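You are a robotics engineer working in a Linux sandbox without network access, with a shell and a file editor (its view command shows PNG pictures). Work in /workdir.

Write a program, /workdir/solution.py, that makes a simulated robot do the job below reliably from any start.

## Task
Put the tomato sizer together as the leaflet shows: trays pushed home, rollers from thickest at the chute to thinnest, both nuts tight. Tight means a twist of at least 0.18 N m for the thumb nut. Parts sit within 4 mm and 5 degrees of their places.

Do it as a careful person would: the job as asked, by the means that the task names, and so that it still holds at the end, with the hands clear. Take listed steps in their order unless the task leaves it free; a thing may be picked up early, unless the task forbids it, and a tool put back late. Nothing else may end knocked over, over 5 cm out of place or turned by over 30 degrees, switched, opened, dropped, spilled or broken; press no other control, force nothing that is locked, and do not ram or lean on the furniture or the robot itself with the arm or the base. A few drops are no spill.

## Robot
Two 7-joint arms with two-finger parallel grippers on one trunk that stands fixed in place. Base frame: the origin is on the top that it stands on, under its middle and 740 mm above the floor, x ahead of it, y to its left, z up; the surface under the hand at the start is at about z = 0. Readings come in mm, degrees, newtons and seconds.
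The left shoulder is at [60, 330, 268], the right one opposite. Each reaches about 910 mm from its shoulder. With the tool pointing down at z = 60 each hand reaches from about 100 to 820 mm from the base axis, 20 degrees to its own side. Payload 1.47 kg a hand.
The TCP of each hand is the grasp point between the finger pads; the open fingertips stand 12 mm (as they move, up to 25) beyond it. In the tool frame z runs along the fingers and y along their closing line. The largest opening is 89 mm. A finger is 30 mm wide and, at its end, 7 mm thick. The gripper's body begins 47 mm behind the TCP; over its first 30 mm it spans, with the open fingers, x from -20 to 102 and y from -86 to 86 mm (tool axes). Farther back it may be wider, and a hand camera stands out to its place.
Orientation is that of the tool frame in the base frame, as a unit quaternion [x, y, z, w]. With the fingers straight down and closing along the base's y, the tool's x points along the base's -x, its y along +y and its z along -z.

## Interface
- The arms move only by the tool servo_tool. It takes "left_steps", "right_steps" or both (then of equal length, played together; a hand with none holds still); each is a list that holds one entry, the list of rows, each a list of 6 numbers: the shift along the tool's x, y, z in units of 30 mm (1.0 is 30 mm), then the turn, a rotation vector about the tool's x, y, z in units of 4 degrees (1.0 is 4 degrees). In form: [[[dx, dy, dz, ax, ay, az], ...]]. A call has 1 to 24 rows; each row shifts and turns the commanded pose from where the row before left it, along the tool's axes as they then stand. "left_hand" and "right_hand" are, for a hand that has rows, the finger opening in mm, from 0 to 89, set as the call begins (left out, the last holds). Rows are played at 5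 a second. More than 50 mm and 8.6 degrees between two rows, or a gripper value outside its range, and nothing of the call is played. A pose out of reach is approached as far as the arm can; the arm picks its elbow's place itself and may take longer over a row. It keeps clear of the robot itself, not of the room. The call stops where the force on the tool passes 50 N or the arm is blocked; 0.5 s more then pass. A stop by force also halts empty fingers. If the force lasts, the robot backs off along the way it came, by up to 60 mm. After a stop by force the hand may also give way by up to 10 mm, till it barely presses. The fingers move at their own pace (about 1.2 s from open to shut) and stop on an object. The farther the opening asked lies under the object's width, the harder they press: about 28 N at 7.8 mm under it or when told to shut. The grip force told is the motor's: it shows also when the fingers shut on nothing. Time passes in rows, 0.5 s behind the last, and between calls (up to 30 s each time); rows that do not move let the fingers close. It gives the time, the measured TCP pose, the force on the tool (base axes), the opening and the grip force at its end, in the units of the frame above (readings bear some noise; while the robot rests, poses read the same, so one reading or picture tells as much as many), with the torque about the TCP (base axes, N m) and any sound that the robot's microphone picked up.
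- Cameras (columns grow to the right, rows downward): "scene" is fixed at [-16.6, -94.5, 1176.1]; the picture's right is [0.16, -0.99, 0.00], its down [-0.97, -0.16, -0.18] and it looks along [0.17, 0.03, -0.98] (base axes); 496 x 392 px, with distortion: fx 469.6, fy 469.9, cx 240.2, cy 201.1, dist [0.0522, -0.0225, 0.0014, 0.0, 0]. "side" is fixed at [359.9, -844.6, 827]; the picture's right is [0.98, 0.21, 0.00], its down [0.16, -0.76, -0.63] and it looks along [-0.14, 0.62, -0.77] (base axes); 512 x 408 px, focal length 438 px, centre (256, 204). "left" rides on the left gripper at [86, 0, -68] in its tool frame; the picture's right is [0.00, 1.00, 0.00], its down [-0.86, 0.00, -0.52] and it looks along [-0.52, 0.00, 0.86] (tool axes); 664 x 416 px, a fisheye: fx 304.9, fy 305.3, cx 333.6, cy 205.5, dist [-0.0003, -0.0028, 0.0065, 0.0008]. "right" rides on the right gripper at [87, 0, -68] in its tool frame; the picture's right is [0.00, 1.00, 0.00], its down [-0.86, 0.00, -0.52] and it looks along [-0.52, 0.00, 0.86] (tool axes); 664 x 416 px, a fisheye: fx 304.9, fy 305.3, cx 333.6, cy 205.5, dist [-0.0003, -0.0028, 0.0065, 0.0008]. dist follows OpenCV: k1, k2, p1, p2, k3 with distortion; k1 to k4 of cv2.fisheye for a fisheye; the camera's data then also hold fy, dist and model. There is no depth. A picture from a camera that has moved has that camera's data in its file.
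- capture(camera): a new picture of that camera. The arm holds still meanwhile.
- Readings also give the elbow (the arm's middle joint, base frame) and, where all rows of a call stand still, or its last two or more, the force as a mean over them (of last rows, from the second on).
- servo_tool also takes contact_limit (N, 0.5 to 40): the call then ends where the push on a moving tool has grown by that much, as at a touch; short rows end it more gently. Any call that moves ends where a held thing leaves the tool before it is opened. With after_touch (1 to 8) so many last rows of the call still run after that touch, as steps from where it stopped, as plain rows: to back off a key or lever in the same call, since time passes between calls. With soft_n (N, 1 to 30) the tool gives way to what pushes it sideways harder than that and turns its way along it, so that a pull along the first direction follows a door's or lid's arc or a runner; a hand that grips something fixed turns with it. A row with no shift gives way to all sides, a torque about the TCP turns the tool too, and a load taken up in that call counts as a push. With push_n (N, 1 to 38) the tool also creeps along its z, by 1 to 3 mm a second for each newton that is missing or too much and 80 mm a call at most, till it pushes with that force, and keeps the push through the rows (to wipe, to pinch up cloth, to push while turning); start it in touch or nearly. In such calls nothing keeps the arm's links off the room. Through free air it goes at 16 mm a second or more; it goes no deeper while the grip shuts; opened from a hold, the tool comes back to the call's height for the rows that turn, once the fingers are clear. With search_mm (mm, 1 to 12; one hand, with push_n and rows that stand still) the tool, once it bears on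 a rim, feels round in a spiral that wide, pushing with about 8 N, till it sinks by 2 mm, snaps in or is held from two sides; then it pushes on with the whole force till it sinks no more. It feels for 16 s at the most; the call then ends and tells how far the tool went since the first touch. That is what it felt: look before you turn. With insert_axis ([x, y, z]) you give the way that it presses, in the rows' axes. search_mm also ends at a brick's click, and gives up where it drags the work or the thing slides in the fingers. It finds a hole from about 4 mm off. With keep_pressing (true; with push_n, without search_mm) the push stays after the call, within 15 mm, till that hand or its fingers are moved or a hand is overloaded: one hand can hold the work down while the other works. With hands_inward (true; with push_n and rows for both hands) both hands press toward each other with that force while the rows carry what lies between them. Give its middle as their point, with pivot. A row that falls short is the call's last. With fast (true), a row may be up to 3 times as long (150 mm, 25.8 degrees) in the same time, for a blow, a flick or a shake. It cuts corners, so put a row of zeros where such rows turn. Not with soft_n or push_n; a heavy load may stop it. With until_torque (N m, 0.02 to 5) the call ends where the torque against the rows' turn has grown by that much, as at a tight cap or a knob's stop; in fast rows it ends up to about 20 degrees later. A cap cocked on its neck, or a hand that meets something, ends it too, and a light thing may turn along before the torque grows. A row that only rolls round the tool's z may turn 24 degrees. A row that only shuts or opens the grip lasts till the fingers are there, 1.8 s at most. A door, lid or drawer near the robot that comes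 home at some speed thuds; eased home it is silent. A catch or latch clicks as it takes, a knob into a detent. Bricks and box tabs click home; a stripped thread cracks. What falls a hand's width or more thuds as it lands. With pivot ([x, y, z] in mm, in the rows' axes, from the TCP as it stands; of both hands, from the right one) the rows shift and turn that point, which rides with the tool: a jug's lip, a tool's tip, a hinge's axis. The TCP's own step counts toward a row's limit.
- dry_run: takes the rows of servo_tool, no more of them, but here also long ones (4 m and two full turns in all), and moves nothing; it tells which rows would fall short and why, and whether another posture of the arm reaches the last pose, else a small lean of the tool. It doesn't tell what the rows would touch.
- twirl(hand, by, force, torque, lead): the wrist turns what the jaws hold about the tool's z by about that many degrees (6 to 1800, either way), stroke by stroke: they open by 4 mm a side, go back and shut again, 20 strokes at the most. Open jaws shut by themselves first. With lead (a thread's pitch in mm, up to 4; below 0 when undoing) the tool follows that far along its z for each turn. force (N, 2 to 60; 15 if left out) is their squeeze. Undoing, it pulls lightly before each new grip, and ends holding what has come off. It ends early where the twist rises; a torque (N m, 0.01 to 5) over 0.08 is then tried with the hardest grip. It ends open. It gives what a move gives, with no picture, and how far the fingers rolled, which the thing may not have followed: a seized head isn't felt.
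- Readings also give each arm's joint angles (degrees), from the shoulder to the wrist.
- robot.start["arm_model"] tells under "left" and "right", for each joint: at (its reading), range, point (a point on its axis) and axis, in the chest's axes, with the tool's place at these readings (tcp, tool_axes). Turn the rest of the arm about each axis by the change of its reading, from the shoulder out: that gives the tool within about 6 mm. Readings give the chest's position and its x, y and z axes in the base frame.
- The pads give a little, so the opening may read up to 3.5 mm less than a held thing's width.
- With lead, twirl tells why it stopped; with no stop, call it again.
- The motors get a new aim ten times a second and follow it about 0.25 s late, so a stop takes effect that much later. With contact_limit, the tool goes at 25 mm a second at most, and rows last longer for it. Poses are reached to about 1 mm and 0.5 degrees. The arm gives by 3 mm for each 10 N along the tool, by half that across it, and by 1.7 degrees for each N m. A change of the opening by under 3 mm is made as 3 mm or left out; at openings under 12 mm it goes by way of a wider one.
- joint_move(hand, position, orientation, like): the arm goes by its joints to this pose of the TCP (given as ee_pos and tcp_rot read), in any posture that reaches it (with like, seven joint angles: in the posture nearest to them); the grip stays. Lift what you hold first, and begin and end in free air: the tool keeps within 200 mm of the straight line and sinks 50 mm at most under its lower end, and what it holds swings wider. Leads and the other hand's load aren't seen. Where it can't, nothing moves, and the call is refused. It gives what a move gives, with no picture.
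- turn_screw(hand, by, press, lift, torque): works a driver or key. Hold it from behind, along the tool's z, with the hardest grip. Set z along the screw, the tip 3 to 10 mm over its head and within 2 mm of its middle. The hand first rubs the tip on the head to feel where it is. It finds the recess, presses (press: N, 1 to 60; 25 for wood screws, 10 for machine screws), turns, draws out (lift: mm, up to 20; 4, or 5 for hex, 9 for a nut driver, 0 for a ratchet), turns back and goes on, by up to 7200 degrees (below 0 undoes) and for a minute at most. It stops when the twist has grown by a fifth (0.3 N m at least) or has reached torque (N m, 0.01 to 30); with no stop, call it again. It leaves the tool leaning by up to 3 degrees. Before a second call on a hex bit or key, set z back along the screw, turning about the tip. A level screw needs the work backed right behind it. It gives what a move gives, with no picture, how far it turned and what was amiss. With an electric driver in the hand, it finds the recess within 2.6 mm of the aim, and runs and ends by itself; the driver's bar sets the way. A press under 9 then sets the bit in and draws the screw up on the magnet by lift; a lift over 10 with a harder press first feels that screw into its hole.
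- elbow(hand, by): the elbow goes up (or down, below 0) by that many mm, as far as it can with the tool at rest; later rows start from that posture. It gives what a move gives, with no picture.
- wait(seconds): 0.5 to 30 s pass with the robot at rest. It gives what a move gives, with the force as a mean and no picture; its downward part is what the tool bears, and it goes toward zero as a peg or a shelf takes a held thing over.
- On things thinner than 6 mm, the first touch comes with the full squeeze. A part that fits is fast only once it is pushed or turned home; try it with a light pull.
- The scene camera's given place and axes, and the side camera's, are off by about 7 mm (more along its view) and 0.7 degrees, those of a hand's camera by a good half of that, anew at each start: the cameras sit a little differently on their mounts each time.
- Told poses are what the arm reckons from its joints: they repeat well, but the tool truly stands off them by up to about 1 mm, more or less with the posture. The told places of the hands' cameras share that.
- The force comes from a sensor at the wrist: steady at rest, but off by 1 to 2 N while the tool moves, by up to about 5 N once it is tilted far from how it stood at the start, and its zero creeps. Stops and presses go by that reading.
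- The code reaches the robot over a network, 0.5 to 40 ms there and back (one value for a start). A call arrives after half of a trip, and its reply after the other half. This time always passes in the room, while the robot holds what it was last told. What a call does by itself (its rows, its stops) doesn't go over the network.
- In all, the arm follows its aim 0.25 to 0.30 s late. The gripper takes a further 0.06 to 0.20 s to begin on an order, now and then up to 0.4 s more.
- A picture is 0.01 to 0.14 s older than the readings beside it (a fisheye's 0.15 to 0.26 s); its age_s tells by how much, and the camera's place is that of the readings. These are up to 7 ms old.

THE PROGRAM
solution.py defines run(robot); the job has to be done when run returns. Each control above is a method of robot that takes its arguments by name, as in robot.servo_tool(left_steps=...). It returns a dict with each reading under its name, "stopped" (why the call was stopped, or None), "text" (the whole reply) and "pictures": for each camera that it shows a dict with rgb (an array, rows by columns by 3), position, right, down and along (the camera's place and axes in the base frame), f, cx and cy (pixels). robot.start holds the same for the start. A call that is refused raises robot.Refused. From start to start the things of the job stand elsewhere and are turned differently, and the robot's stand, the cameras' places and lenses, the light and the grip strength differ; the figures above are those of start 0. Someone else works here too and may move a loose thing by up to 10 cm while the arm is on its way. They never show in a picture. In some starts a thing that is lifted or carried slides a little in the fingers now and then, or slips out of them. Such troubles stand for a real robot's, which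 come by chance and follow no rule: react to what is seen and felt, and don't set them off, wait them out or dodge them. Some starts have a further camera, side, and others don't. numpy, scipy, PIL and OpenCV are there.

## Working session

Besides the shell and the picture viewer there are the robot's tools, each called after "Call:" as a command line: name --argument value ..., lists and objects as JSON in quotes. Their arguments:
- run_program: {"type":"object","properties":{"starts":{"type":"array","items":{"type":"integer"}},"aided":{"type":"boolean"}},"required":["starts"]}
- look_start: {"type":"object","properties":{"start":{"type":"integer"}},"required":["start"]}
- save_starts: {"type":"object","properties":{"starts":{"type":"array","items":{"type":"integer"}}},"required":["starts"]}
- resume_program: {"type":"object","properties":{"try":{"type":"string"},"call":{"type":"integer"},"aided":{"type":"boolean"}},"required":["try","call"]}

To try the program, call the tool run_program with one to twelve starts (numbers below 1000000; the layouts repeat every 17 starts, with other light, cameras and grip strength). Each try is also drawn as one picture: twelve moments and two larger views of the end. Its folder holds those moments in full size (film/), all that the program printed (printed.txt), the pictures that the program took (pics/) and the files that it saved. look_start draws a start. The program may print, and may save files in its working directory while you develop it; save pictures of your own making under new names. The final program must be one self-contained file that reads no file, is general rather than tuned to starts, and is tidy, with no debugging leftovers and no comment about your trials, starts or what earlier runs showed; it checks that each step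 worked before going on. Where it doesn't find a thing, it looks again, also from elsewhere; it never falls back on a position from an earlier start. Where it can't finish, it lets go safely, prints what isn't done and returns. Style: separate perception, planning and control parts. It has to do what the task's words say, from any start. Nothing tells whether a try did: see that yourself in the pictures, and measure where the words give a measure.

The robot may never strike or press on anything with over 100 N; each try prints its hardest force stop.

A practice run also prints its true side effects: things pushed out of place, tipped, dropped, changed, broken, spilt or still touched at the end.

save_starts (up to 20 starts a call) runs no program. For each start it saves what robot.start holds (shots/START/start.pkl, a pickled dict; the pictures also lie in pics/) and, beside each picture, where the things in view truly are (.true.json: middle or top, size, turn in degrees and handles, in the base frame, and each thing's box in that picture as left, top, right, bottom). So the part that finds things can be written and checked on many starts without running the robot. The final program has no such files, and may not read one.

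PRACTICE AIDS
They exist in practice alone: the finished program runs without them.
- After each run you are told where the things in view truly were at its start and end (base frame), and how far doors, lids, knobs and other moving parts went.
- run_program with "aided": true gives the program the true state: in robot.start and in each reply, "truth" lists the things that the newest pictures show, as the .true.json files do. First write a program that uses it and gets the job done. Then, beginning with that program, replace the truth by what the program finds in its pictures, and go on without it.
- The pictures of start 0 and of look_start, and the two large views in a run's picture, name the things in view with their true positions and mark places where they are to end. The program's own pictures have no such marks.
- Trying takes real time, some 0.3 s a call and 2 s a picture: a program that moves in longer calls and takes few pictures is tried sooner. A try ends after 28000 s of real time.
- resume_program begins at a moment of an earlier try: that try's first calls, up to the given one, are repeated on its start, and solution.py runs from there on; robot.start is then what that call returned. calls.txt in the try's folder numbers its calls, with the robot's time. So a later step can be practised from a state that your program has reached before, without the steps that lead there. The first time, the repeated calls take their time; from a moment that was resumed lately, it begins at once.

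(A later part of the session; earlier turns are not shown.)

```bash
cd /workdir; cat src/d_plan.py
```

```text
# =============================================================================
# Planning
# =============================================================================

OPEN, RELEASE = 89.0, 8.0
HOVER = 70.0
SWING_RADIUS = 280.0
STEEPEST = 63.0
SHOULDER_HEIGHT, WRIST, WRIST_OFFSET = 268.0, 247.0, 76.0
UPPER_ARM_LENGTH, FOREARM_LENGTH, FOREARM_KINK = 298.0, 351.0, 12.8
FOREARM = box_points(box((-55, 300), (-65, 65), (-65, 0)), 30)


@functools.cache
def hand_points(gap, spacing):
    return np.vstack([box_points(bounds, spacing) for bounds in gripper_boxes(gap)])


def arm_points(arm, tools, gap, spacing=7):
    """Points on the gripper and under the forearm, one set for each of some tool poses."""
    sets = []
    for tool in tools:
        wrist = apply(tool, [0, 0, -WRIST])
        sets.append(np.vstack([apply(tool, hand_points(round(gap), spacing)),
                               apply(shift(*wrist) @ turn(z=bearing(arm.shoulder - wrist[:2])), FOREARM)]))
    return np.array(sets)


def crowding(rooms):
    """The cost of passing solids at these distances."""
    return np.inf if rooms.min() < 1.0 else ((8.0 - rooms).clip(0) ** 2).sum() / 10


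def polar(arm, tool):
    """A tool pose as radius and azimuth from the shoulder, height, wrist angle and lean."""
    offset, (yaw, lean) = tool[:2, 3] - arm.shoulder, yaw_and_lean(tool)
    wrist = wrap(arm.sign * (yaw - bearing(offset)) + 180) - 180
    return np.r_[np.hypot(*offset), bearing(offset), tool[2, 3], wrist, lean]


def from_polar(arm, values):
    radius, azimuth, height, wrist, *lean = values
    position = apply(turn(z=azimuth), [radius, 0, height]) + [*arm.shoulder, 0]
    return shift(*position) @ turn(z=azimuth + arm.sign * wrist) @ turn(*lean) @ DOWN


def stretch_and_bend(arm, tool):
    """How far the wrist is from the shoulder, and the angle between forearm and fingers with the elbow up."""
    offset = apply(tool, [0, 0, -WRIST]) - [*arm.shoulder, SHOULDER_HEIGHT]
    outward = unit(offset * [1, 1, 0])
    fingers = np.arctan2(tool[2, 2], tool[:3, 2] @ outward)
    wrist = complex(offset @ outward, offset[2]) - WRIST_OFFSET * 1j * np.exp(1j * fingers)
    cosine = (FOREARM_LENGTH ** 2 + abs(wrist) ** 2 - UPPER_ARM_LENGTH ** 2) / (2 * FOREARM_LENGTH * abs(wrist))
    return abs(wrist), np.degrees(np.angle(wrist) - np.arccos(np.clip(cosine, -1, 1)) - fingers) - FOREARM_KINK


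def strain(arm, tool):
    """How awkward a tool pose is for an arm; infinite where it is plainly out of reach or would flip the wrist."""
    _, azimuth, _, wrist, *_ = polar(arm, tool)
    stretch, bend = stretch_and_bend(arm, tool)
    if not 70 < stretch < 640 or bend < -15 or abs(wrist + 180) > 170 or abs(azimuth) > 150 or slant(tool @ DOWN) > STEEPEST:
        return np.inf
    from_other_shoulder = np.linalg.norm(apply(tool, [0, 0, -WRIST])[:2] - arm.shoulder * [1, -1])
    excess = np.array([(185 - stretch) / 40, (stretch - 500) / 70, (12 - bend) / 10, (abs(wrist + 180) - 100) / 40,
                       (arm.sign * azimuth - 45) / 25, (330 - from_other_shoulder) / 60])
    return float((excess.clip(0) ** 2).sum())


def in_order(candidates, *further_costs):
    """Candidates (cost, item) from the cheapest on. The further costs are worked out only when needed."""
    heap = [(cost, k, 0, item) for k, (cost, item) in enumerate(candidates) if np.isfinite(cost)]
    heapq.heapify(heap)
    while heap:
        cost, k, done, item = heapq.heappop(heap)
        if done == len(further_costs):
            yield item
        elif np.isfinite(cost := cost + further_costs[done](item)):
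            heapq.heappush(heap, (cost, k, done + 1, item))


@dataclass(eq=False)
class Grasp:
    """A way to take a thing: the tool's pose in the thing's axes, the width held and the opening before.

    The hand comes from straight above, or (lengthwise) along its fingers.
    """
    thing: Thing
    hand: np.ndarray
    width: float
    opening: float
    cost: float
    lengthwise: bool = False

    @property
    def tool(self):
        return self.thing.pose @ self.hand

    @property
    def load(self):
        """The thing's points in the tool's axes."""
        return apply(inverse(self.hand), self.thing.kind.points)

    def before(self, way=HOVER):
        """The tool's pose that far before the grasp."""
        return self.tool @ shift(z=-way) if self.lengthwise else shift(z=way) @ self.tool

    def holds(self, gap):
        return abs(gap - self.width) < min(3.0, 0.6 * self.width)


def grasps(thing):
    """Grasps from above across a part's width, and across its height where it lies on its side."""
    kind, upright = thing.kind, slant(thing.pose) < 30
    places, depths, leans = {
        "tray": ((-22, -34, -10, 0, 28) if abs(thing.pose[2, 2]) > 0.7 else (-40, 40),
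                 (6,) if thing.pose[2, 2] < -0.7 else (-2,), (0, 10, 20, 32)),
        "roller": ((0,) if thing.laid_out else (0, 22, -22), (-10, -4), (0, 14, 28)),
        "bar": ((0, -50, 50, -90, 90), (-2,) if upright else (3,), (0, 14)),
        "nut": ((0,), (-4,) if thing.lowest < 1 else (-4, 0, 3), (0, 15, 28) if upright else (0, 15))}[kind.family]
    stances = [(0, depth, lean, (depth - depths[0]) / 3 + (lean / 20) ** 2)
               for depth in depths for lean in {*leans, *np.negative(leans)}]
    if kind is NUT and not upright:
        stances += [(-9, -4, -55, 1), (4, -4, 28, 2)] if slant(thing.pose) > 135 else [(-1, -4, -55, 1), (-6, -4, 28, 1)]
    closings = [(1, turn(z=heading)[:3, 1]) for heading in range(0, 360, 20 if kind is NUT else 180)]
    closings += [(2, [0, 0, sign]) for sign in (-1, 1) if kind.family != "roller"]
    for (axis, closing), place in itertools.product(closings, places):
        closing, width = thing.pose[:3, :3] @ closing, kind.size[axis]
        if abs(closing[2]) > 0.5:
            continue
        axes = level_axes(apply(thing.pose, kind.middle + [place, 0, 0]), closing)
        for (ahead, depth, lean, cost), room in itertools.product(stances, (18, 9)):
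            height = max(depth, 2.5 + 15 * abs(np.sin(np.radians(lean))) - axes[2, 3])
            tool = axes @ hand_pose([ahead, 0, height], 0, lean) @ shift(z=-tip_reach(width))
            cost += abs(place - places[0]) / 25 + (room < 18) * 0.7 + 20 * closing[2] ** 2
            yield Grasp(thing, inverse(thing.pose) @ tool, width, width + room, cost)


def pinches(kind):
    """Where a part can be pinched: a point, how far that may vary, the closing axis and the width."""
    if kind is NUT:
        return [((0, 0, 11), (0, 0, 3), 1, kind.size[1]), (kind.middle, (0, 0, 0), 2, kind.size[2])]
    if kind.family == "roller":
        return [((0, 0, 0), (36, 0, 0), 1, kind.size[1])] + [((s * 56, 0, 0), (3, 0, 0), 1, 8) for s in (-1, 1)]
    across = [(kind.middle, (kind.size / 2 - 4) * (np.arange(3) != axis), axis, kind.size[axis]) for axis in (1, 2)]
    walls = [((0, s * 23.5, 27), (35, 0, 0), 1, 3) for s in (-1, 1)] + [((51.5, 0, 27), (0, 0, 0), 0, 3)]
    return across if kind is BAR else across + walls + [((-72, 0, 23), (4, 0, 3), 1, 9)]


def odd_grasps(thing, chance, count=4000):
    """Random grasps for a part in a tight place: also by a wall, a tab or an axle, from well aslant, with a pad's edge."""
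    kind, places = thing.kind, pinches(thing.kind)
    shell = [(thing.pose, TRAY_SHELL if kind.family == "tray" else kind.boxes)]
    for _ in range(count):
        point, spread, axis, width = places[chance.integers(len(places))]
        point = np.add(point, np.multiply(spread, chance.uniform(-1, 1, 3)))
        spin, lean, aside, past = chance.uniform((-180, -60, -11, 3), (180, 35, 11, 8))
        closing = turn(x=spin * (kind.family == "roller"), z=spin * (kind is NUT))[:3, axis] * chance.choice((-1, 1))
        axes = level_axes(apply(thing.pose, point), thing.pose[:3, :3] @ closing)
        tool = axes @ hand_pose([0, 0, 0], 0, lean) @ shift(aside, 0, past - tip_reach(width))
        points = apply(tool, hand_points(round(width + 9), 7))
        if abs(axes[2, 1]) < 0.55 and points[:, 2].min() > 1.5 and distances(points, shell, 3).min() > 2.4:
            cost = ((lean / 30) ** 2 + 10 * axes[2, 1] ** 2 + (aside / 8) ** 2 + (8 - past) / 3
                    + np.linalg.norm(point - kind.middle) / 40)
            yield from (Grasp(thing, inverse(thing.pose) @ tool, width, width + room, cost + (room < 18), True) for room in (18, 9))


def rolled(tool):
    """Whether one finger is well below the other."""
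    return abs(tool[2, 1]) > 0.6


def slackening(tool):
    """How far the fingers open to let go."""
    return RELEASE / 2 if rolled(tool) else RELEASE


def quarter_turns(kind, pose):
    """How many quarter turns a part is from the right way up once it has settled."""
    return round(slant(kind.settled(pose)) / 90)


def outcomes(grasp):
    """Poses over the origin in which a held part can be let go, with their costs.

    A part that lies on a wrong side is also tipped, as far as it takes to make it fall on the next one.
    Tipped over a finger, it has to stand on the table with its edge, or it would swing back.
    """
    kind, pose = grasp.thing.kind, grasp.thing.kind.settled(grasp.thing.pose)
    poses, turns = [pose], quarter_turns(kind, pose)
    if turns:
        axis, angle = ((pose @ grasp.hand)[:3, 1], 90) if kind is NUT else (pose[:3, 0], 48 if turns == 1 else 58)
        poses += [turn(*sign * angle * axis) @ pose for sign in (-1, 1)]
    for pose in poses:
        pose = kind.laid(turn(z=-yaw_and_lean(pose @ grasp.hand)[0]) @ pose)
        tool = pose @ grasp.hand
        room = apply(tool, hand_points(round(grasp.width + slackening(tool)), 25))[:, 2].min()
        fall = max(0.0, (0.0 if rolled(tool) else 1.5) - room)
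        if fall <= (0 if rolled(tool) else 12) and slant(tool @ DOWN) < STEEPEST:
            yield 8 * quarter_turns(kind, pose) + fall / 4, shift(z=fall) @ pose


def fit_for_seating(kind, hand):
    """Bars have to be held near the middle, and nuts on the axis that they are turned about."""
    aside = np.linalg.norm(apply(hand, [0, 0, 17])[:2])
    if kind is NUT:
        return aside < 3 and slant(hand) > 174
    return kind is not BAR or aside < 9 and slant(hand) > 165


def ways_in(seat, skews):
    """The ways into a seat with their costs.

    To get past something in front of its bay, a tray may enter askew and straighten as its nose goes in.
    """
    home, family = seat.home, seat.kind.family
    if family == "tray":
        mouth = np.array([4 - WALL_OUTER, home[1, 3], 0])
        return [(abs(skew) / 2 + (rest - 67) / 8,
                 [about(mouth, turn(z=np.clip(skew, -most, most))) @ shift(-short, 0, height) @ home
                  for short, height, most in ((110, 12, 9), (110, 0, 9), (95, 0, 9), (85, 0, 4), (rest, 0, 0))])
                for skew in skews for rest in (67, 78)]
    if family == "nut":
        return [(0, [shift(z=z) @ home @ turn(z=heading - twist) for z, twist in ((16, 0), (0, 0), (0, 70), (0, 140))])
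                for heading in range(0, 360, 30)]
    return [(0, [shift(z=z) @ home @ turn(z=heading) for z in (34 if family == "roller" else 27, 0)]) for heading in (0, 180)]


@dataclass(eq=False)
class Transfer:
    """One arm takes a thing and brings it through the poses of way, to a seat or (None) aside."""
    arm: object
    grasp: Grasp
    seat: Seat
    way: list

    def tools(self):
        return [pose @ self.grasp.hand for pose in self.way]

    def thing(self):
        """The part where the arm now holds it."""
        return Thing(self.grasp.thing.kind, self.arm.pose @ inverse(self.grasp.hand))


def forward(arm, end):
    """Polar poses from one in the narrow room beside the mast straight forward into the open."""
    tool = from_polar(arm, end)
    if arm.sign * end[1] < 70 or tool[0, 3] > 190:
        return [end]
    way = [polar(arm, shift(x=x) @ tool) for x in np.linspace(0, 210 - tool[0, 3], 4)]
    return [np.r_[values[:3], end[3] + wrap(values[3] - end[3]), values[4:]] for values in way]


def detours(arm, first, last):
    """The corners of ways between two polar poses: round the shoulder, direct, and wide."""
    if np.abs(first - last)[[1, 3]].max() < 20:
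        return [[first, last]]
    bend = np.array([0, 25, 0, -25 * arm.sign, 0, 0]) * np.sign(last[1] - first[1])
    swing, wide = ([np.r_[max(end[0], SWING_RADIUS), end[1:]] for end in ends] for ends in ((first, last), (first + bend, last - bend)))
    return [[first, *corners, last] for corners in (swing, [], wide)]


def courses(arm, first, last):
    """Ways between two polar poses as lists of small steps, the best first."""
    plans, out, back = detours(arm, first, last), forward(arm, first), forward(arm, last)
    if len(plans) > 1 and len(out + back) > 2:
        plans = [out + corners + back[::-1] for corners in detours(arm, out[-1], back[-1])] + plans
    for corners in plans:
        course = [first]
        for a, b in zip(corners, corners[1:]):
            change = b - a
            count = int(max(np.hypot(change[0], change[2]) / 32, abs(change[1]) * max(a[0], b[0]) / 1800,
                            abs(change[1] + arm.sign * change[3]) / 6.5, np.linalg.norm(change[4:]) / 4.5) + 0.99)
            course += [a + change * (k + 1) / count for k in range(count)]
        yield course


def low_profile(floors, rooms):
    """For each step of a course the lowest of some heights that leaves as much room as the last, with ramps between."""
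    enough = np.logical_and.accumulate((rooms > rooms[-1] - 0.5)[::-1])[::-1]
    needed, steps = np.array(floors)[enough.argmax(axis=0)], np.arange(rooms.shape[1])
    return (needed - 25 * (np.abs(steps[:, None] - steps) - 1).clip(0)).max(axis=1)


def lifted_course(arm, course, floors):
    """The tool poses of a course, raised to a least height or to one for each step."""
    return [from_polar(arm, np.r_[values[:2], max(values[2], floor), values[3:]])
            for values, floor in zip(course, np.broadcast_to(floors, len(course)))]


class Planner:
    """Chooses arms, grasps and routes that keep clear of what the scene holds."""
    LOW_AIR = np.eye(4), np.array([box((-999, 1999), (-1999, 1999), (-50, 35))])

    def __init__(self, scene):
        self.scene, self.chance = scene, np.random.default_rng(0)

    def room_along(self, arm, tools, grasp):
        """The room round the open hand, or the hand and its load, at each of some poses; 20 mm are enough."""
        solids = self.scene.solids(grasp and grasp.thing) + [self.LOW_AIR]
        rooms = [distances(arm_points(arm, tools, grasp.width if grasp else OPEN, 25), solids, 20)]
        if grasp:
            load = np.array([apply(tool, grasp.load[::2]) for tool in tools])
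            rooms += [distances(load, solids, 20), distances(load, self.scene.columns, 8) + 12]
        return np.hstack(rooms).min(axis=1)

    def route(self, arm, start, end, grasp=None, roll=None):
        """Up, across and down; None if there is no clear way. A grasped thing is kept as low as the way allows."""
        first, last = polar(arm, start), polar(arm, end)
        if roll is not None:
            first[3] = roll + wrap(first[3] - roll)
        least, tools = np.inf, None
        floors = range(max(70, int(min(first[2], last[2]))), 400, 25)
        for rank, course in enumerate(courses(arm, first, last)):
            rooms = []
            for floor in floors:
                effort = 2 * rank + (floor - min(first[2], last[2])) / 100
                if effort > least or rooms and rooms[-1].min() >= 20:
                    break
                rooms.append(self.room_along(arm, lifted_course(arm, course, floor), grasp))
                cost = effort + ((20 - rooms[-1]) ** 2).sum() / 20
                if rooms[-1].min() > 3 and cost < least:
                    least = cost
                    tools = lifted_course(arm, course, low_profile(floors, np.array(rooms)) if grasp else floor)
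        return tools and path([start, *tools, end], 45)

    def viewpoints(self, arms, target, reach, pitches, yaws=range(0, 360, 30)):
        """Arms and tool poses from which the hand's camera sees a point from that far."""
        ahead = apply(HAND_CAMERA, [0, -0.15 * reach, reach])
        views = [(arm, hand_pose(target, yaw, pitch) @ shift(*-ahead), k + abs(wrap(yaw)) / 150)
                 for arm in arms for yaw in yaws for k, pitch in enumerate(pitches)]
        return in_order([(cost + strain(arm, tool) + arm.parked, (arm, tool)) for arm, tool, cost in views],
                        lambda view: crowding(clearances(arm_points(view[0], [view[1]], OPEN, 25), self.scene.solids(), 30) - 20))

    def way_out(self, thing):
        """The shortest level shift that takes a part out from under the lintel or the chute; mostly none."""
        sizer, points = self.scene.sizer, thing.points
        if distances(points, [(sizer, SHELTERS)], 9).min() > 4:
            return np.eye(4)
        ways = np.arange(0, 141, 5)[:, None, None] * np.vstack([sizer[:3, :2].T, -sizer[:3, :2].T])
        walls, shelters = (distances(points + ways[:, :, None], [(sizer, boxes)], 5).min(axis=2) for boxes in (UPRIGHTS, SHELTERS))
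        passable = np.logical_and.accumulate(walls > min(walls[0, 0], 0) - 1.5)
        return shift(*next(iter(ways[passable & (shelters > 4)]), ()))

    def room_to_pick(self, arm, grasp):
        free = self.way_out(grasp.thing) @ grasp.tool
        tools = [grasp.before(way) for way in (0, 25, 50)] + [shift(z=height) @ free for height in (0, 35, HOVER)]
        points = np.vstack([*arm_points(arm, tools, grasp.opening),
                            *arm_points(arm, [grasp.before(), shift(z=50) @ grasp.before()], OPEN)])
        return clearances(points, self.scene.solids(grasp.thing)) if points[:, 2].min() > 0.5 else np.zeros(1)

    def room_to_place(self, plan):
        scene, thing = self.scene, plan.grasp.thing
        solids = scene.fixtures() + [other.solid for other in (scene.loose if plan.seat else scene.things()) if other is not thing]
        rooms = clearances(arm_points(plan.arm, plan.tools(), plan.grasp.width + RELEASE), solids)
        part = np.vstack([apply(pose, thing.kind.points) for pose in plan.way])
        others = [solid for solid in solids if solid[1] is not SIZER_BOXES] + scene.columns
        return np.r_[rooms, clearances(part, others) + 1]

    def buried(self, thing):
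        """Whether another loose part lies on a thing."""
        above = np.vstack([thing.points + [0, 0, height] for height in (12, 24)])
        return clearances(above, [other.solid for other in self.scene.loose
                                  if other is not thing and other.middle[2] > thing.middle[2] + 3]).min() < -1

    def locked(self, seat):
        """Whether a fitted part can't leave its seat: a tight nut, and what lies under another fitted part."""
        fitted = self.scene.fitted
        return seat.kind is NUT or clearances(fitted[seat].points + [0, 0, 8], [
            thing.solid for other, thing in fitted.items() if other is not seat]).min() < 0

    def picking(self, arm, grasp):
        cost = 0.5 * arm.parked + strain(arm, grasp.tool) + 3 * alike(grasp.tool, arm.failed, 10)
        return cost + crowding(self.room_to_pick(arm, grasp)) + 30 * self.buried(grasp.thing) if np.isfinite(cost) else cost

    def placing(self, plan):
        cost = max(strain(plan.arm, tool) for tool in plan.tools())
        return cost + crowding(self.room_to_place(plan)) if np.isfinite(cost) else cost

    def to_seats(self, arms, seats, skews):
        """Transfers that bring a known part straight to one of the seats, by preference to the first."""
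        plans, picking = [], functools.cache(self.picking)
        for rank, seat in enumerate(seats):
            choice = [grasp for thing in self.scene.known(seat.kind) if thing.laid_out
                      for grasp in grasps(thing) if fit_for_seating(seat.kind, grasp.hand)]
            for arm, (cost, way) in itertools.product(arms, ways_in(seat, skews)):
                way = [arm.sizer @ pose for pose in way]
                plans += [(3.0 * rank + cost + grasp.cost, Transfer(arm, grasp, seat, way)) for grasp in choice]
        return in_order(plans, lambda plan: np.inf if strain(plan.arm, plan.grasp.tool) > 4 else picking(plan.arm, plan.grasp),
                        self.placing)

    def approaches(self):
        """The room that the parts still to be fitted need: before the empty bays, and on the sizer."""
        boxes = [box((-200, -60), seat.home[1, 3] + np.array([-38, 38]), (0, 60))
                 for seat in STEPS[0] if seat not in self.scene.fitted]
        return [(self.scene.sizer, np.array(boxes + [box((-70, 70), (-130, 130), (0, 200))]))]

    def free_spots(self, arms, thing):
        """Places well apart on the table where a part is in nobody's way and easy to take again, with their costs."""
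        kind, sizer = thing.kind, self.scene.sizer
        solids = self.scene.solids(thing) + self.scene.columns + self.approaches()
        spots = [sizer @ shift(*spot) @ turn(z=heading) for spot in level_grid((-280, 161), (-440, 441), 0, 40).reshape(-1, 3)
                 for heading in ((0,) if kind is NUT else (0, 90))]
        rooms = distances(np.array([apply(spot @ kind.sides[0], kind.points[::5]) for spot in spots]), solids, 80).min(axis=1)

        def easiest(arm, pose):
            return min(strain(arm, hand_pose([*pose[:2, 3], 40], yaw)) for yaw in (0, 120, 240))

        costs = [((80 - room) / 15 + distance(spot, thing.pose) / 200
                  + min(easiest(arm, spot) + easiest(arm, sizer) for arm in arms), spot)
                 for room, spot in zip(rooms, spots) if room > 30 and distance(spot, thing.pose) > 50]
        chosen = []
        for cost, spot in sorted(costs, key=lambda entry: entry[0]):
            if not alike(spot, [other for _, other in chosen], 70):
                chosen.append((cost, spot))
        return chosen[:16]

    def aside(self, arms, thing, options, holder=None):
        """Transfers that put a thing down on a free spot with one of the given grasps, nearer to the right way up."""
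        kind, picking = thing.kind, functools.cache(self.picking)
        spots = [(cost, spot @ turn(z=heading)) for cost, spot in self.free_spots(arms, thing)
                 for heading in range(0, 360, 45 if kind is NUT else 180)]

        def tipping_on(plan):
            """How hard it will be to tip the part further where it lands."""
            landed = Thing(kind, tidy_pose(kind, kind.settled(plan.way[-1])))
            turns = quarter_turns(kind, landed.pose)
            useful = [grasp for grasp in grasps(landed) if any(quarter_turns(kind, pose) < turns for _, pose in outcomes(grasp))
                      ] if turns else []
            return min([8.0 * turns] + [self.picking(arm, grasp) for grasp in useful for arm in arms])

        def transfers(arm, grasp, pose):
            return [(cost, Transfer(arm, grasp, None, [shift(z=z) @ spot @ pose for z in (90 if holder else 40, 0)])) for cost, spot in spots]

        holds = in_order([(grasp.cost + cost, (arm, grasp, pose)) for grasp in options for cost, pose in outcomes(grasp)
                          for arm in ([holder] if holder else arms)], lambda hold: 0.0 if holder else picking(*hold[:2]))
        for hold in holds:
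            yield from itertools.islice(in_order(transfers(*hold), self.placing, tipping_on), 8 if holder else 3)

    def ways_aside(self, arms, thing):
        """Groups of transfers that put a thing aside: with the usual grasps, then with odd ones that have room."""
        yield self.aside(arms, thing, grasps(thing))
        solids = self.scene.solids(thing)
        roomy = [grasp for grasp in odd_grasps(thing, self.chance)
                 if distances(apply(grasp.tool, hand_points(round(grasp.opening), 7)), solids, 2).min() > 1]
        yield self.aside(arms, thing, roomy[:400])

    def in_bay(self, tray, seat):
        """Whether a tray stands with its nose in its bay, so that it can be pushed home."""
        offset = six_of(inverse(self.scene.sizer @ seat.home) @ tray.pose)
        return offset[0] > -100 and abs(offset[1]) < 8 and np.abs(offset[3:]).max() < 9

    def pushes(self, arms, tray, seat):
        """Arms, openings and tool poses that push a tray home by its end wall: astride its tab, or shut beside it."""
        plans = []
        for arm, (aside, gap), heading, lean in itertools.product(arms, ((0, 26), (23, 0), (-23, 0)), (0, 180), (12, 0, -12, -22)):
            home = arm.sizer @ seat.home
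            ahead = (home - tray.pose)[:3, 3] @ home[:3, 0]
            start, near, end = (pose @ shift(-TRAY_HALF - out, aside, 14) @ turn(y=-tilt) @ shift(x=-15) @ hand_pose([0, 0, tip_reach(gap)], heading)
                                for pose, out, tilt in ((tray.pose, 8, lean), (home, min(15, ahead + 5), 12), (home, 0, 12)))
            tools = [shift(z=45) @ start, start, near, end]
            plans.append(((12 - lean) / 24 + (gap == 0) + 2 * arm.parked + max(strain(arm, tool) for tool in tools), (arm, gap, tools)))

        def room(plan):
            arm, gap, (above, start, near, end) = plan
            return crowding(clearances(arm_points(arm, [above, start, *line(start, near, 20), end], gap), self.scene.solids(tray)) + 1)

        return in_order(plans, room)
```

```bash
cd /workdir; cat src/b_models.py; sed -n 1,25p runs/035_start67/dbg.txt | cut -c1-200; python dev/h.py calls 035_start67 99 127 | cut -c1-150
```

```text
# =============================================================================
# Models
# =============================================================================
# The sizer's own axes: origin on the table between the studs, x from the front
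# wall to the back wall, y toward the chute. A part's own axes: x along it, z up,
# origin in the middle of its underside (of a roller: on its axis).

WALL_INNER, WALL_OUTER, WALL_HALF, WALL_TOP = 44.0, 60.0, 125.0, 78.0
PLATE_TOP, RAIL_TOP, LINTEL, BAY_EDGE = 4.0, 12.0, 40.0, 86.0
NOTCHES, NOTCH_HALF, AXLE_HEIGHT = (84.0, 28.0, -28.0, -84.0), 6.9, 70.0
BAYS, RAILS = (58.0, 0.0, -58.0), (87.0, 29.0, -29.0, -87.0)
STUD_X, STUD_TOP, PIN_Y, PIN_TOP = 52.0, 98.0, 110.0, 86.0
TRAY_HALF, TAB_END, ROLLER_HALF, BAR_HEIGHT, NUT_HEIGHT = 53.0, 81.0, 42.0, 12.0, 17.0
RACK_HEIGHT, RACK_FLOOR = 30.0, 5.0
HUES = {"red": (0, 10), "orange": (21, 9), "yellow": (45, 12), "green": (136, 22), "blue": (220, 16)}


def box(x, y, z):
    return np.array([sorted(x), sorted(y), sorted(z)], float).T


def box_points(bounds, spacing):
    """Points on the faces of a box."""
    counts = np.ceil((bounds[1] - bounds[0]) / spacing).astype(int) + 1
    grid = np.array(list(itertools.product(*map(np.linspace, bounds[0], bounds[1], counts))))
    return grid[(np.isclose(grid, bounds[0]) | np.isclose(grid, bounds[1])).any(axis=1)]


def crossing(eye, points, boxes, margin=0.3):
    """Where the rays from eye (0) through points (1) enter and leave each box."""
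    rays = points - eye
    rays = np.where(np.abs(rays) < 1e-9, 1e-9, rays)[:, None]
    near, far = (boxes[:, 0] + margin - eye) / rays, (boxes[:, 1] - margin - eye) / rays
    return np.minimum(near, far).max(axis=2), np.maximum(near, far).min(axis=2)


def distances(points, solids, enough):
    """The distance from each point to the nearest solid; below zero inside one."""
    flat = points.reshape(-1, 3)
    result = np.full(len(flat), float(enough))
    for pose, boxes in solids:
        local = apply(inverse(pose), flat)
        near = ((local > boxes.min(axis=(0, 1)) - enough) & (local < boxes.max(axis=(0, 1)) + enough)).all(axis=1)
        if near.any():
            beyond = np.maximum(boxes[:, :1] - local[near], local[near] - boxes[:, 1:])
            each = np.linalg.norm(beyond.clip(0), axis=2) + beyond.max(axis=2).clip(None, 0)
            result[near] = np.minimum(result[near], each.min(axis=0))
    return result.reshape(points.shape[:-1])


def clearances(points, solids, enough=9.0):
    """How near some points come to each of the solids."""
    return np.array([distances(points, [solid], enough).min() for solid in solids] + [enough])


def edge(start, end, spacing, *vectors):
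    """Samples of a straight edge: rows of point, direction and the given vectors."""
    start, end = np.array(start, float), np.array(end, float)
    count = max(1, round(np.linalg.norm(end - start) / spacing))
    return [[start + (end - start) * (k + 0.5) / count, unit(end - start), *vectors]
            for k in range(count)]


def prism(section, low, high, spacing, pose=np.eye(4)):
    """Edge samples of an upright convex prism, with the normals of the two faces at each."""
    rows, up = [], np.array([0.0, 0.0, 1.0])
    following = np.roll(section, -1, axis=0)
    normals = unit(np.cross(np.c_[following - section, np.zeros(len(section))], up))
    for k, (a, b) in enumerate(zip(section, following)):
        rows += edge([*a, low], [*b, low], spacing, normals[k], -up)
        rows += edge([*a, high], [*b, high], spacing, normals[k], up)
        rows += edge([*a, low], [*a, high], spacing, normals[k], normals[k - 1])
    return np.array(rows) @ pose[:3, :3].T + np.array([1, 0, 0, 0])[:, None] * pose[:3, 3]


def circle(radius, count=40):
    angles = np.linspace(0, 2 * np.pi, count, endpoint=False)
    return radius * np.c_[np.cos(angles), np.sin(angles)]


def rectangle(x, y):
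    return np.array([[x[0], y[0]], [x[1], y[0]], [x[1], y[1]], [x[0], y[1]]], float)


def rounded(half_x, half_y, radius):
    arc = circle(radius, 12) @ turn(z=15)[:2, :2].T
    return arc + np.sign(arc) * [half_x - radius, half_y - radius]


class Wireframe:
    """Fixed edges, each with the direction toward its brighter side."""

    def __init__(self, rows, boxes=()):
        self.points, self.along, self.brighter = np.array(rows, float).reshape(-1, 3, 3).transpose(1, 0, 2)
        self.boxes = np.array(boxes).reshape(-1, 2, 3)

    def edges(self, eye):
        enter, leave = crossing(eye, self.points, self.boxes)
        keep = ~((enter < leave) & (enter < 1) & (leave > 0)).any(axis=1)
        return self.points[keep], self.along[keep], self.brighter[keep]


def bore(x, radius, height):
    """Wireframe rows for the rims of an upright hole through a part."""
    return [[(x + radius * c, radius * s, z), (-s, c, 0), (c, s, 0)] for c, s in circle(1.0, 20) for z in (0, height)]


def pierces(eye, points, piece):
    """Which of the rays from eye through points meet a prism."""
    normals = np.unique(piece[:, 2:].reshape(-1, 3).round(4), axis=0)
    room = (piece[:, 0] @ normals.T).max(axis=0) + 0.3 - normals @ eye
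    pace = (points - eye) @ normals.T + 1e-9
    return np.where(pace < 0, room / pace, 0).max(axis=1) < np.where(pace > 0, room / pace, np.inf).min(axis=1)


@dataclass(eq=False)
class Kind:
    """A loose part: its prisms and marks for seeing it, its boxes for keeping clear of it.

    sides are the turns by which it can lie on the table, the right way up first.
    """
    name: str
    family: str
    colour: str
    body: np.ndarray
    pieces: list
    boxes: list
    marks: list
    sides: tuple

    def __post_init__(self):
        self.boxes, self.marks = np.array(self.boxes), Wireframe(self.marks, [self.body])
        self.middle, self.size = self.body.mean(axis=0), np.ptp(self.body, axis=0)
        self.points = np.vstack([box_points(bounds, 8) for bounds in self.boxes])
        self.sides = [self.laid(turn(*angles)) for angles in self.sides]

    def laid(self, pose):
        """The pose shifted so that the part touches the table with its middle over the origin."""
        return shift(*-apply(pose, self.middle)[:2], -apply(pose, self.points)[:, 2].min()) @ pose

    def settled(self, pose):
        """The pose in which the part lies on the table on the side that is most nearly down."""
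        up = pose[2, :3]
        if self is NUT and abs(up[2]) < 0.65:
            side = unit(up * [1, 1, 0])
        else:
            side = max((side[2, :3] for side in self.sides), key=up.dot)
        axis = np.cross(pose[:3, :3] @ side, [0, 0, 1])
        angle = np.degrees(np.arctan2(np.linalg.norm(axis), side @ up))
        return shift(*apply(pose, self.middle)[:2]) @ self.laid(turn(*unit(axis) * angle) @ pose)

    def edges(self, eye):
        """The outline seen from eye: points, directions, and directions into the part."""
        rows = []
        for piece in self.pieces:
            sight = eye - piece[:, 0]
            outline = piece[(piece[:, 2] * sight).sum(axis=1) * (piece[:, 3] * sight).sum(axis=1) < 0]
            for other in self.pieces:
                if other is not piece:
                    outline = outline[~pierces(eye, outline[:, 0], other)]
            rows.append(outline)
        points, along, first, second = np.vstack(rows).transpose(1, 0, 2)
        return points, along, -(first + second)


def steps_round(radius):
    """Half sides of three rectangles that together fill a circle."""
    return radius * np.array([[1, 0.33], [0.76, 0.76], [0.33, 1]])


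def tray_kind(colour):
    body = box((-TRAY_HALF, TRAY_HALF), (-25, 25), (0, 34))
    pieces = [prism(rounded(TRAY_HALF, 24.8, 4.6), 3.5, 34, 4), prism(rounded(TRAY_HALF - 3, 21.8, 3), 0.3, 4, 4),
              prism(rectangle((1 - TAB_END, -TRAY_HALF), (-4.5, 4.5)), 12, 32, 3)]
    rim = [row for s in (-1, 1) for row in edge((-45, s * 22.3, 34), (45, s * 22.3, 34), 6, (0, s, 0))
           + edge((s * 50.3, -18, 34), (s * 50.3, 18, 34), 6, (s, 0, 0))]
    return Kind(f"{colour} tray", "tray", colour, body, pieces, [body, box((-TAB_END, -TRAY_HALF), (-5, 5), (12, 32))],
                rim, ((0, 0, 0), (90, 0, 0), (-90, 0, 0), (180, 0, 0)))


def roller_kind(name, radius):
    length = -ROLLER_HALF, ROLLER_HALF
    piece = prism(circle(radius - 0.15), 0.5 - ROLLER_HALF, ROLLER_HALF - 0.5, 4, turn(y=90))
    return Kind(f"{name} roller", "roller", "blue", box(length, (-radius, radius), (-radius, radius)), [piece],
                [box(length, (-y, y), (-z, z)) for y, z in steps_round(radius)] + AXLES, [], ((0, 0, 0),))


def bar_kind():
    body = box((-125, 125), (-8, 8), (0, BAR_HEIGHT))
    holes = bore(0, 3.6, BAR_HEIGHT) + bore(PIN_Y, 3.2, BAR_HEIGHT) + bore(-PIN_Y, 3.2, BAR_HEIGHT)
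    return Kind("keeper bar", "bar", "orange", body, [prism(rectangle((-124.6, 124.6), (-7.9, 7.9)), 0.4, BAR_HEIGHT, 3)],
                [body], holes, ((0, 0, 0), (90, 0, 0), (-90, 0, 0)))


def nut_kind():
    pieces = [prism(circle(13.4), 5.2, 16.8, 3), prism(circle(7.9, 24), 0.2, 5.2, 3)]
    boxes = [box((-x, x), (-y, y), (5, NUT_HEIGHT)) for x, y in steps_round(13.5)] + [box((-7, 7), (-7, 7), (0, 5))]
    return Kind("thumb nut", "nut", "black", box((-13.5, 13.5), (-13.5, 13.5), (0, NUT_HEIGHT)), pieces, boxes,
                bore(0, 4.0, NUT_HEIGHT), ((0, 0, 0), (180, 0, 0)))


TRAY_SHELL = np.array([box((-TRAY_HALF, TRAY_HALF), (-25, 25), (0, 3)), box((-TAB_END, -TRAY_HALF), (-5, 5), (12, 32))]
                      + [box((s * 50, s * TRAY_HALF), (-25, 25), (0, 34)) for s in (-1, 1)]
                      + [box((-TRAY_HALF, TRAY_HALF), (s * 22, s * 25), (0, 34)) for s in (-1, 1)])
AXLES = [box((s * ROLLER_HALF, s * 62), (-4, 4), (-4, 4)) for s in (-1, 1)]
TRAYS = [tray_kind(colour) for colour in ("green", "yellow", "red")]
ROLLERS = [roller_kind(*entry) for entry in (("thickest", 20.0), ("thick", 17.0), ("thin", 14.0), ("thinnest", 11.0))]
BAR, NUT = bar_kind(), nut_kind()
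COLOUR_GROUPS = [[kind] for kind in TRAYS] + [ROLLERS, [BAR], [NUT]]


def wall_tops():
    """The stretches in y of the flat wall tops between the notches."""
    ends = sorted([-WALL_HALF, WALL_HALF] + [y + s * NOTCH_HALF for y in NOTCHES for s in (-1, 1)])
    return list(zip(ends[::2], ends[1::2]))


CHUTE = [box((-28, 28), (142, 148), (PLATE_TOP, 95)), box((-42, 42), (127, 144), (81, 94)),
         box((-42, 42), (144, 160), (90, 104)), box((-42, 42), (160, 176), (100, 113))]
CHUTE += [box((s * 40, s * 43), y, z) for s in (-1, 1)
          for y, z in (((124, 150), (84, 117)), ((150, 177), (97, 134)))]
WALLS = [box((s * WALL_INNER, s * WALL_OUTER), (-WALL_HALF, WALL_HALF), (PLATE_TOP, WALL_TOP))
         for s in (-1, 1)]
POSTS = [box((s * STUD_X - 3, s * STUD_X + 3), (y - 3, y + 3), (WALL_TOP, top))
         for s in (-1, 1) for y, top in ((-PIN_Y, PIN_TOP), (0, STUD_TOP), (PIN_Y, PIN_TOP))]
SIZER_BOXES = np.array(CHUTE + WALLS + POSTS + [box((-85, 70), (-158, 158), (0, PLATE_TOP))])
SHELTERS = np.array([box((-WALL_OUTER, -WALL_INNER), (-BAY_EDGE, BAY_EDGE), (0, LINTEL)), box((-43, 43), (124, 177), (0, 80))])
UPRIGHTS = np.array([CHUTE[0], WALLS[1], box((-WALL_OUTER, -WALL_INNER), (-BAY_EDGE, BAY_EDGE), (LINTEL, WALL_TOP))]
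                    + [box((-WALL_OUTER, -WALL_INNER), (s * BAY_EDGE, s * WALL_HALF), (0, WALL_TOP)) for s in (-1, 1)])
RACK_BOXES = np.array([box((s * 44, s * 54), (-110, 110), (0, RACK_HEIGHT + 4)) for s in (-1, 1)]
                      + [box((-60, 60), (-110, 110), (0, RACK_FLOOR))])


def sizer_wireframe(covers=()):
    """The sizer's edges; covers are the boxes of the parts that are on it."""
    x_axis, y_axis, z_axis = np.eye(3)
    rows, boxes = [], CHUTE + list(covers)
    for s in (-1, 1):
        inner, outer = s * WALL_INNER, s * WALL_OUTER
        boxes.append(box((inner, outer), (-WALL_HALF, WALL_HALF), (PLATE_TOP, AXLE_HEIGHT - 4)))
        for low, high in wall_tops():
            rows += edge((inner, low + 2, WALL_TOP), (inner, high - 2, WALL_TOP), 6, s * x_axis)
            rows += edge((outer, low + 2, WALL_TOP), (outer, high - 2, WALL_TOP), 6, -s * x_axis)
            rows += edge((inner + 2 * s, low, WALL_TOP), (outer - 2 * s, low, WALL_TOP), 4, y_axis)
            rows += edge((inner + 2 * s, high, WALL_TOP), (outer - 2 * s, high, WALL_TOP), 4, -y_axis)
            boxes.append(box((inner, outer), (low, high), (PLATE_TOP, WALL_TOP)))
        rows += edge((-WALL_OUTER, s * BAY_EDGE, PLATE_TOP + 3), (-WALL_OUTER, s * BAY_EDGE, LINTEL - 2),
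                     4, s * y_axis)
        for y in RAILS:
            rows += edge((-40, y + 3 * s, RAIL_TOP), (40, y + 3 * s, RAIL_TOP), 10, -s * y_axis)
    rows += edge((-WALL_OUTER, -BAY_EDGE + 4, LINTEL), (-WALL_OUTER, BAY_EDGE - 4, LINTEL), 6, z_axis)
    rows += edge((WALL_INNER, -120, PLATE_TOP), (WALL_INNER, 120, PLATE_TOP), 12, z_axis)
    return Wireframe(rows, boxes)


SURROUNDINGS = np.array([box((350, 450), (-900, 900), (0, 900)), box((-450, 350), (-900, -570), (0, 50)),
                         box((-450, 350), (530, 1500), (0, 100)), box((60, 350), (530, 1500), (0, 280))])
SHEET = shift(z=6) @ turn(y=30)
SHEET_BOXES = np.array([box((0, 45), (-210, 210), (0, 297)), box((45, 140), (-210, 210), (70, 190))])


def leaflet_wireframe(spacing):
    """The outline of the leaflet in the axes of its sheet, which leans back on a stand."""
    _, y_axis, z_axis = np.eye(3)
    return Wireframe(edge((0, -205, 0), (0, 205, 0), spacing, z_axis)
                     + edge((0, -205, 297), (0, 205, 297), spacing, -z_axis)
                     + edge((0, -210, 5), (0, -210, 292), spacing, y_axis)
                     + edge((0, 210, 5), (0, 210, 292), spacing, -y_axis))


HAND_CAMERA = shift(86.7, 0, -68) @ turn(z=90) @ turn(x=-31.14)


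def tip_reach(gap):
    """How far the fingertips stand beyond the TCP at an opening."""
    return float(np.interp(gap, [0, 10, 28, 40, 60, 75, 89], [24.2, 25.0, 24.9, 24.0, 21.1, 17.4, 12.2]))


def gripper_boxes(gap):
    """The gripper in its tool axes: fingers, links, body, camera."""
    half, tip, knee, boxes = gap / 2, tip_reach(gap), 57 + 0.33 * gap, []
    for s in (-1, 1):
        boxes += [box((-15, 15), (s * half, s * (half + 7)), (tip - 8, tip)),
                  box((-15, 15), (s * half, s * (half + 13.6)), (tip - 41, tip - 8)),
                  box((-14, 14), (s * half * 0.9, s * (half + 21)), (tip - 52, tip - 41)),
                  box((-10, 10), (s * half * 0.8, s * (half + knee + 17) / 2), (tip - 64, tip - 48)),
                  box((-8, 8), (s * 30, s * knee), (tip - 100, tip - 60))]
    return boxes + [box((-22, 22), (-54, 54), (-100, -49)), box((-38, 38), (-52, 52), (-200, -100)),
                    box((-60, -34), (-22, 22), (-124, -77)), box((74, 109), (-16, 16), (-101, -58)),
                    box((34, 80), (-6, 6), (-128, -88))]


def finger_wireframe(gap):
    """The outline of the wide open fingers as the hand's own camera sees it."""
    x_axis, y_axis, z_axis = np.eye(3)
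    rows = []
    for s in (-1, 1):
        pad = s * gap / 2
        rows += edge((-14.4, pad, -22), (-14.4, pad, 6), 2, -x_axis)
        rows += edge((-10, pad, 10.45), (10, pad, 10.45), 2, z_axis)
        rows += edge((15, pad + s * 2.6, 10.5), (15, pad + s * 6, 10.5), 0.6, z_axis)
        rows += edge((15, pad + s * 7.6, -3), (15, pad + s * 7.6, 9), 1.5, s * y_axis)
    return Wireframe(rows)


@dataclass(eq=False)
class Seat:
    """Where a part belongs, in the sizer's axes."""
    name: str
    kind: Kind
    home: np.ndarray


SIDES = (("back", STUD_X), ("front", -STUD_X))
STEPS = [
    [Seat(kind.name, kind, shift(WALL_INNER - TRAY_HALF, y, PLATE_TOP)) for kind, y in zip(TRAYS, BAYS)],
    [Seat(kind.name, kind, shift(0, y, AXLE_HEIGHT)) for kind, y in zip(ROLLERS, NOTCHES)],
    [Seat(f"{side} keeper bar", BAR, shift(x, 0, WALL_TOP) @ turn(z=90)) for side, x in SIDES],
    [Seat(f"{side} thumb nut", NUT, shift(x, 0, WALL_TOP + BAR_HEIGHT)) for side, x in SIDES],
]
SEATS = [seat for seats in STEPS for seat in seats]
calibrate left 3 [ 350.3 -104.3   -0.3    0.     0.     0.1] 0.91 #26
calibrate right 3 [ 349.9 -104.7    0.5    0.     0.     0.1] 0.91 #42
known 11 True 4 #59
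  try right green tray [ 150.  -16.   37. -145.    0.  -10.] [ 322.   62.   54. -242.   -0.  -10.] 68.0 True True #60
PLAN green tray right 122.2 #62
  refit green tray [-0.2  0.6  0.   0.   0.  -0.4] 0.88 1.0 #64
  hold [ 0.9 -0.1 -0.1  0.   0.   0.1] 0.78 0.46 #69
  hold [ 0.1 -0.1 -0.2  0.   0.2  0.1] 0.81 0.71 #75
  tray height -0.6 #78
  push try right 26 [ 312.   65.   39. -245.    0.   12.] True #83
  push -0.4 [-9.4  1.   3.1] None #87
  confirm green tray [ 0.5 -0.3  0.7  0.  -0.   0.2] 0.9 0.96 0.71 #91
  try right yellow tray [ 161.  -71.   37. -122.    0.  -10.] [ 279.   54.   54. -234.   -0.  -10.] 68.0 True True #92
PLAN yellow tray right 187.8 #94
  refit yellow tray [-0.6  0.4  0.   0.   0.   0. ] 0.96 1.0 #96
  hold [-1.  -0.1 -0.4  0.   0.   0.1] 0.94 0.64 #101
  hold [-0.6 -0.  -0.6 -0.   0.6 -0. ] 0.96 0.88 #108
  tray height 0.2 #111
  tray blocked [-2.6  0.1  0.1 -0.   0.3 -0.5] [-1.3  0.4  1. ] #113
  tray blocked [-2.8 -1.   0.3  0.1  0.1  0.1] [-2.5 -0.6  3. ] #116
  tray blocked [-3.   1.   0.  -0.  -0.1 -0.5] [-2.6  0.6  3.8] #119
  tray blocked [-2.9  0.4 -0.3 -0.2 -0.1  0.2] [-1.3  0.7 -0.9] #122
  tray blocked [-2.4  0.1  0.5  0.   0.3  0.2] [-2.4  0.   2. ] #125
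Trying again: the tray doesn't go into its bay. #126
  review green tray [ 0.2 -1.  -1.7  0.3 -0.2 -0.1] 2.2 0.78 1.0 #152
99 wait 0 {'seconds': 0.5} 197.3 [112.9, -481.5, 36.6] [0.1, 0.4, 0.0] 49.9 [-18 -65 -68 180 -69  75  -6] []
100 capture {'camera': 'right'}
101 note hold
102 servo_tool 5 {'contact_limit': 12} 199.0 [113.0, -481.1, 56.5] [0.0, 0.6, -0.6] 49.9 [-19 -70 -61 179 -62  80  -7] []
103 servo_tool 4 {} 200.3 [112.7, -481.8, 106.4] [-0.3, 0.0, -0.4] 49.9 [-18 -77 -48 175 -49  90  -9] []
104 servo_tool 24 {} 206.0 [248.9, -124.7, 169.5] [-0.1, 0.5, -0.3] 49.9 [ 77 -34 -33 153 -11  64  56] []
105 servo_tool 5 {} 207.5 [226.6, -104.6, 52.2] [-0.1, 0.3, -0.1] 49.9 [ 85 -14 -38 162  -2  36  50] []
106 wait 0 {'seconds': 0.5} 208.5 [226.6, -104.8, 52.2] [-0.3, 0.0, -0.1] 49.9 [ 85 -14 -38 162  -2  36  50] []
107 capture {'camera': 'right'}
108 note hold
109 servo_tool 1 {} 209.5 [226.7, -104.9, 52.0] [-0.1, 0.1, -0.2] 49.9 [ 85 -13 -39 161  -1  36  49] []
110 servo_tool 8 {'contact_limit': 3.0} 211.5 [226.8, -104.7, 40.6] [-0.2, 0.0, 0.8] 49.9 [ 87 -10 -40 162   2  33  46] ["stopped in row 7 (right hand
111 servo_tool 1 {} 212.2 [226.6, -105.5, 41.3] [-0.5, 0.2, 1.9] 49.9 [ 87 -10 -40 161   2  34  45] []
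112 servo_tool 12 {'contact_limit': 9} 215.5 [255.9, -105.1, 40.8] [-1.3, 0.4, 1.0] 49.9 [ 87  -6 -42 157   6  34  39] ["stopped in row 12 (right hand
113 servo_tool 11 {'contact_limit': 20} 218.2 [227.0, -104.4, 41.2] [0.8, -0.2, 4.2] 49.9 [ 86 -10 -39 161   3  34  45] []
114 servo_tool 1 {} 219.0 [227.0, -104.2, 41.2] [-0.5, -0.4, 4.5] 49.9 [ 86 -10 -39 161   4  34  45] []
115 servo_tool 12 {'contact_limit': 9} 222.2 [255.6, -104.0, 40.6] [-2.5, -0.6, 3.0] 49.9 [ 86  -6 -41 157   7  35  39] ["stopped in row 12 (right han
116 servo_tool 11 {'contact_limit': 20} 224.9 [227.5, -103.1, 41.1] [0.8, 0.1, 3.7] 49.9 [ 85  -9 -38 161   5  34  44] []
117 servo_tool 1 {} 225.6 [226.4, -105.1, 41.3] [0.4, 0.6, 3.5] 49.9 [ 85 -10 -38 161   4  34  44] []
118 servo_tool 12 {'contact_limit': 9} 228.8 [255.5, -106.0, 40.9] [-2.6, 0.6, 3.8] 49.9 [ 84  -6 -40 157   7  35  38] ["stopped in row 12 (right hand
119 servo_tool 11 {'contact_limit': 20} 231.5 [227.7, -106.5, 40.7] [0.8, 0.1, 3.6] 49.9 [ 84 -10 -36 162   4  34  45] []
120 servo_tool 1 {} 232.2 [225.2, -106.3, 41.3] [-0.2, 0.4, -0.3] 49.9 [ 84 -10 -36 161   4  34  45] []
121 servo_tool 12 {'contact_limit': 9} 235.4 [255.6, -105.4, 41.2] [-1.3, 0.7, -0.9] 49.9 [ 83  -6 -39 157   7  35  39] ["stopped in row 12 (right han
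122 servo_tool 11 {'contact_limit': 20} 238.1 [226.2, -105.2, 41.1] [0.2, 0.5, -0.4] 49.9 [ 83 -10 -35 161   4  34  44] []
123 servo_tool 1 {} 238.8 [227.0, -104.5, 40.2] [0.1, -0.2, 2.3] 49.9 [ 83 -10 -35 161   4  33  45] []
124 servo_tool 12 {'contact_limit': 9} 242.0 [256.0, -105.1, 40.3] [-2.4, 0.0, 2.0] 49.9 [ 82  -6 -37 158   7  34  39] ["stopped in row 12 (right hand
125 servo_tool 11 {'contact_limit': 20} 244.7 [228.1, -103.5, 40.2] [1.1, 0.2, 5.8] 49.9 [ 82  -9 -34 161   5  34  44] []
126 servo_tool 5 {'contact_limit': 12} 246.2 [226.6, -104.9, 57.9] [-0.4, 0.4, -0.7] 49.9 [ 80 -14 -33 161   1  38  46] []
```

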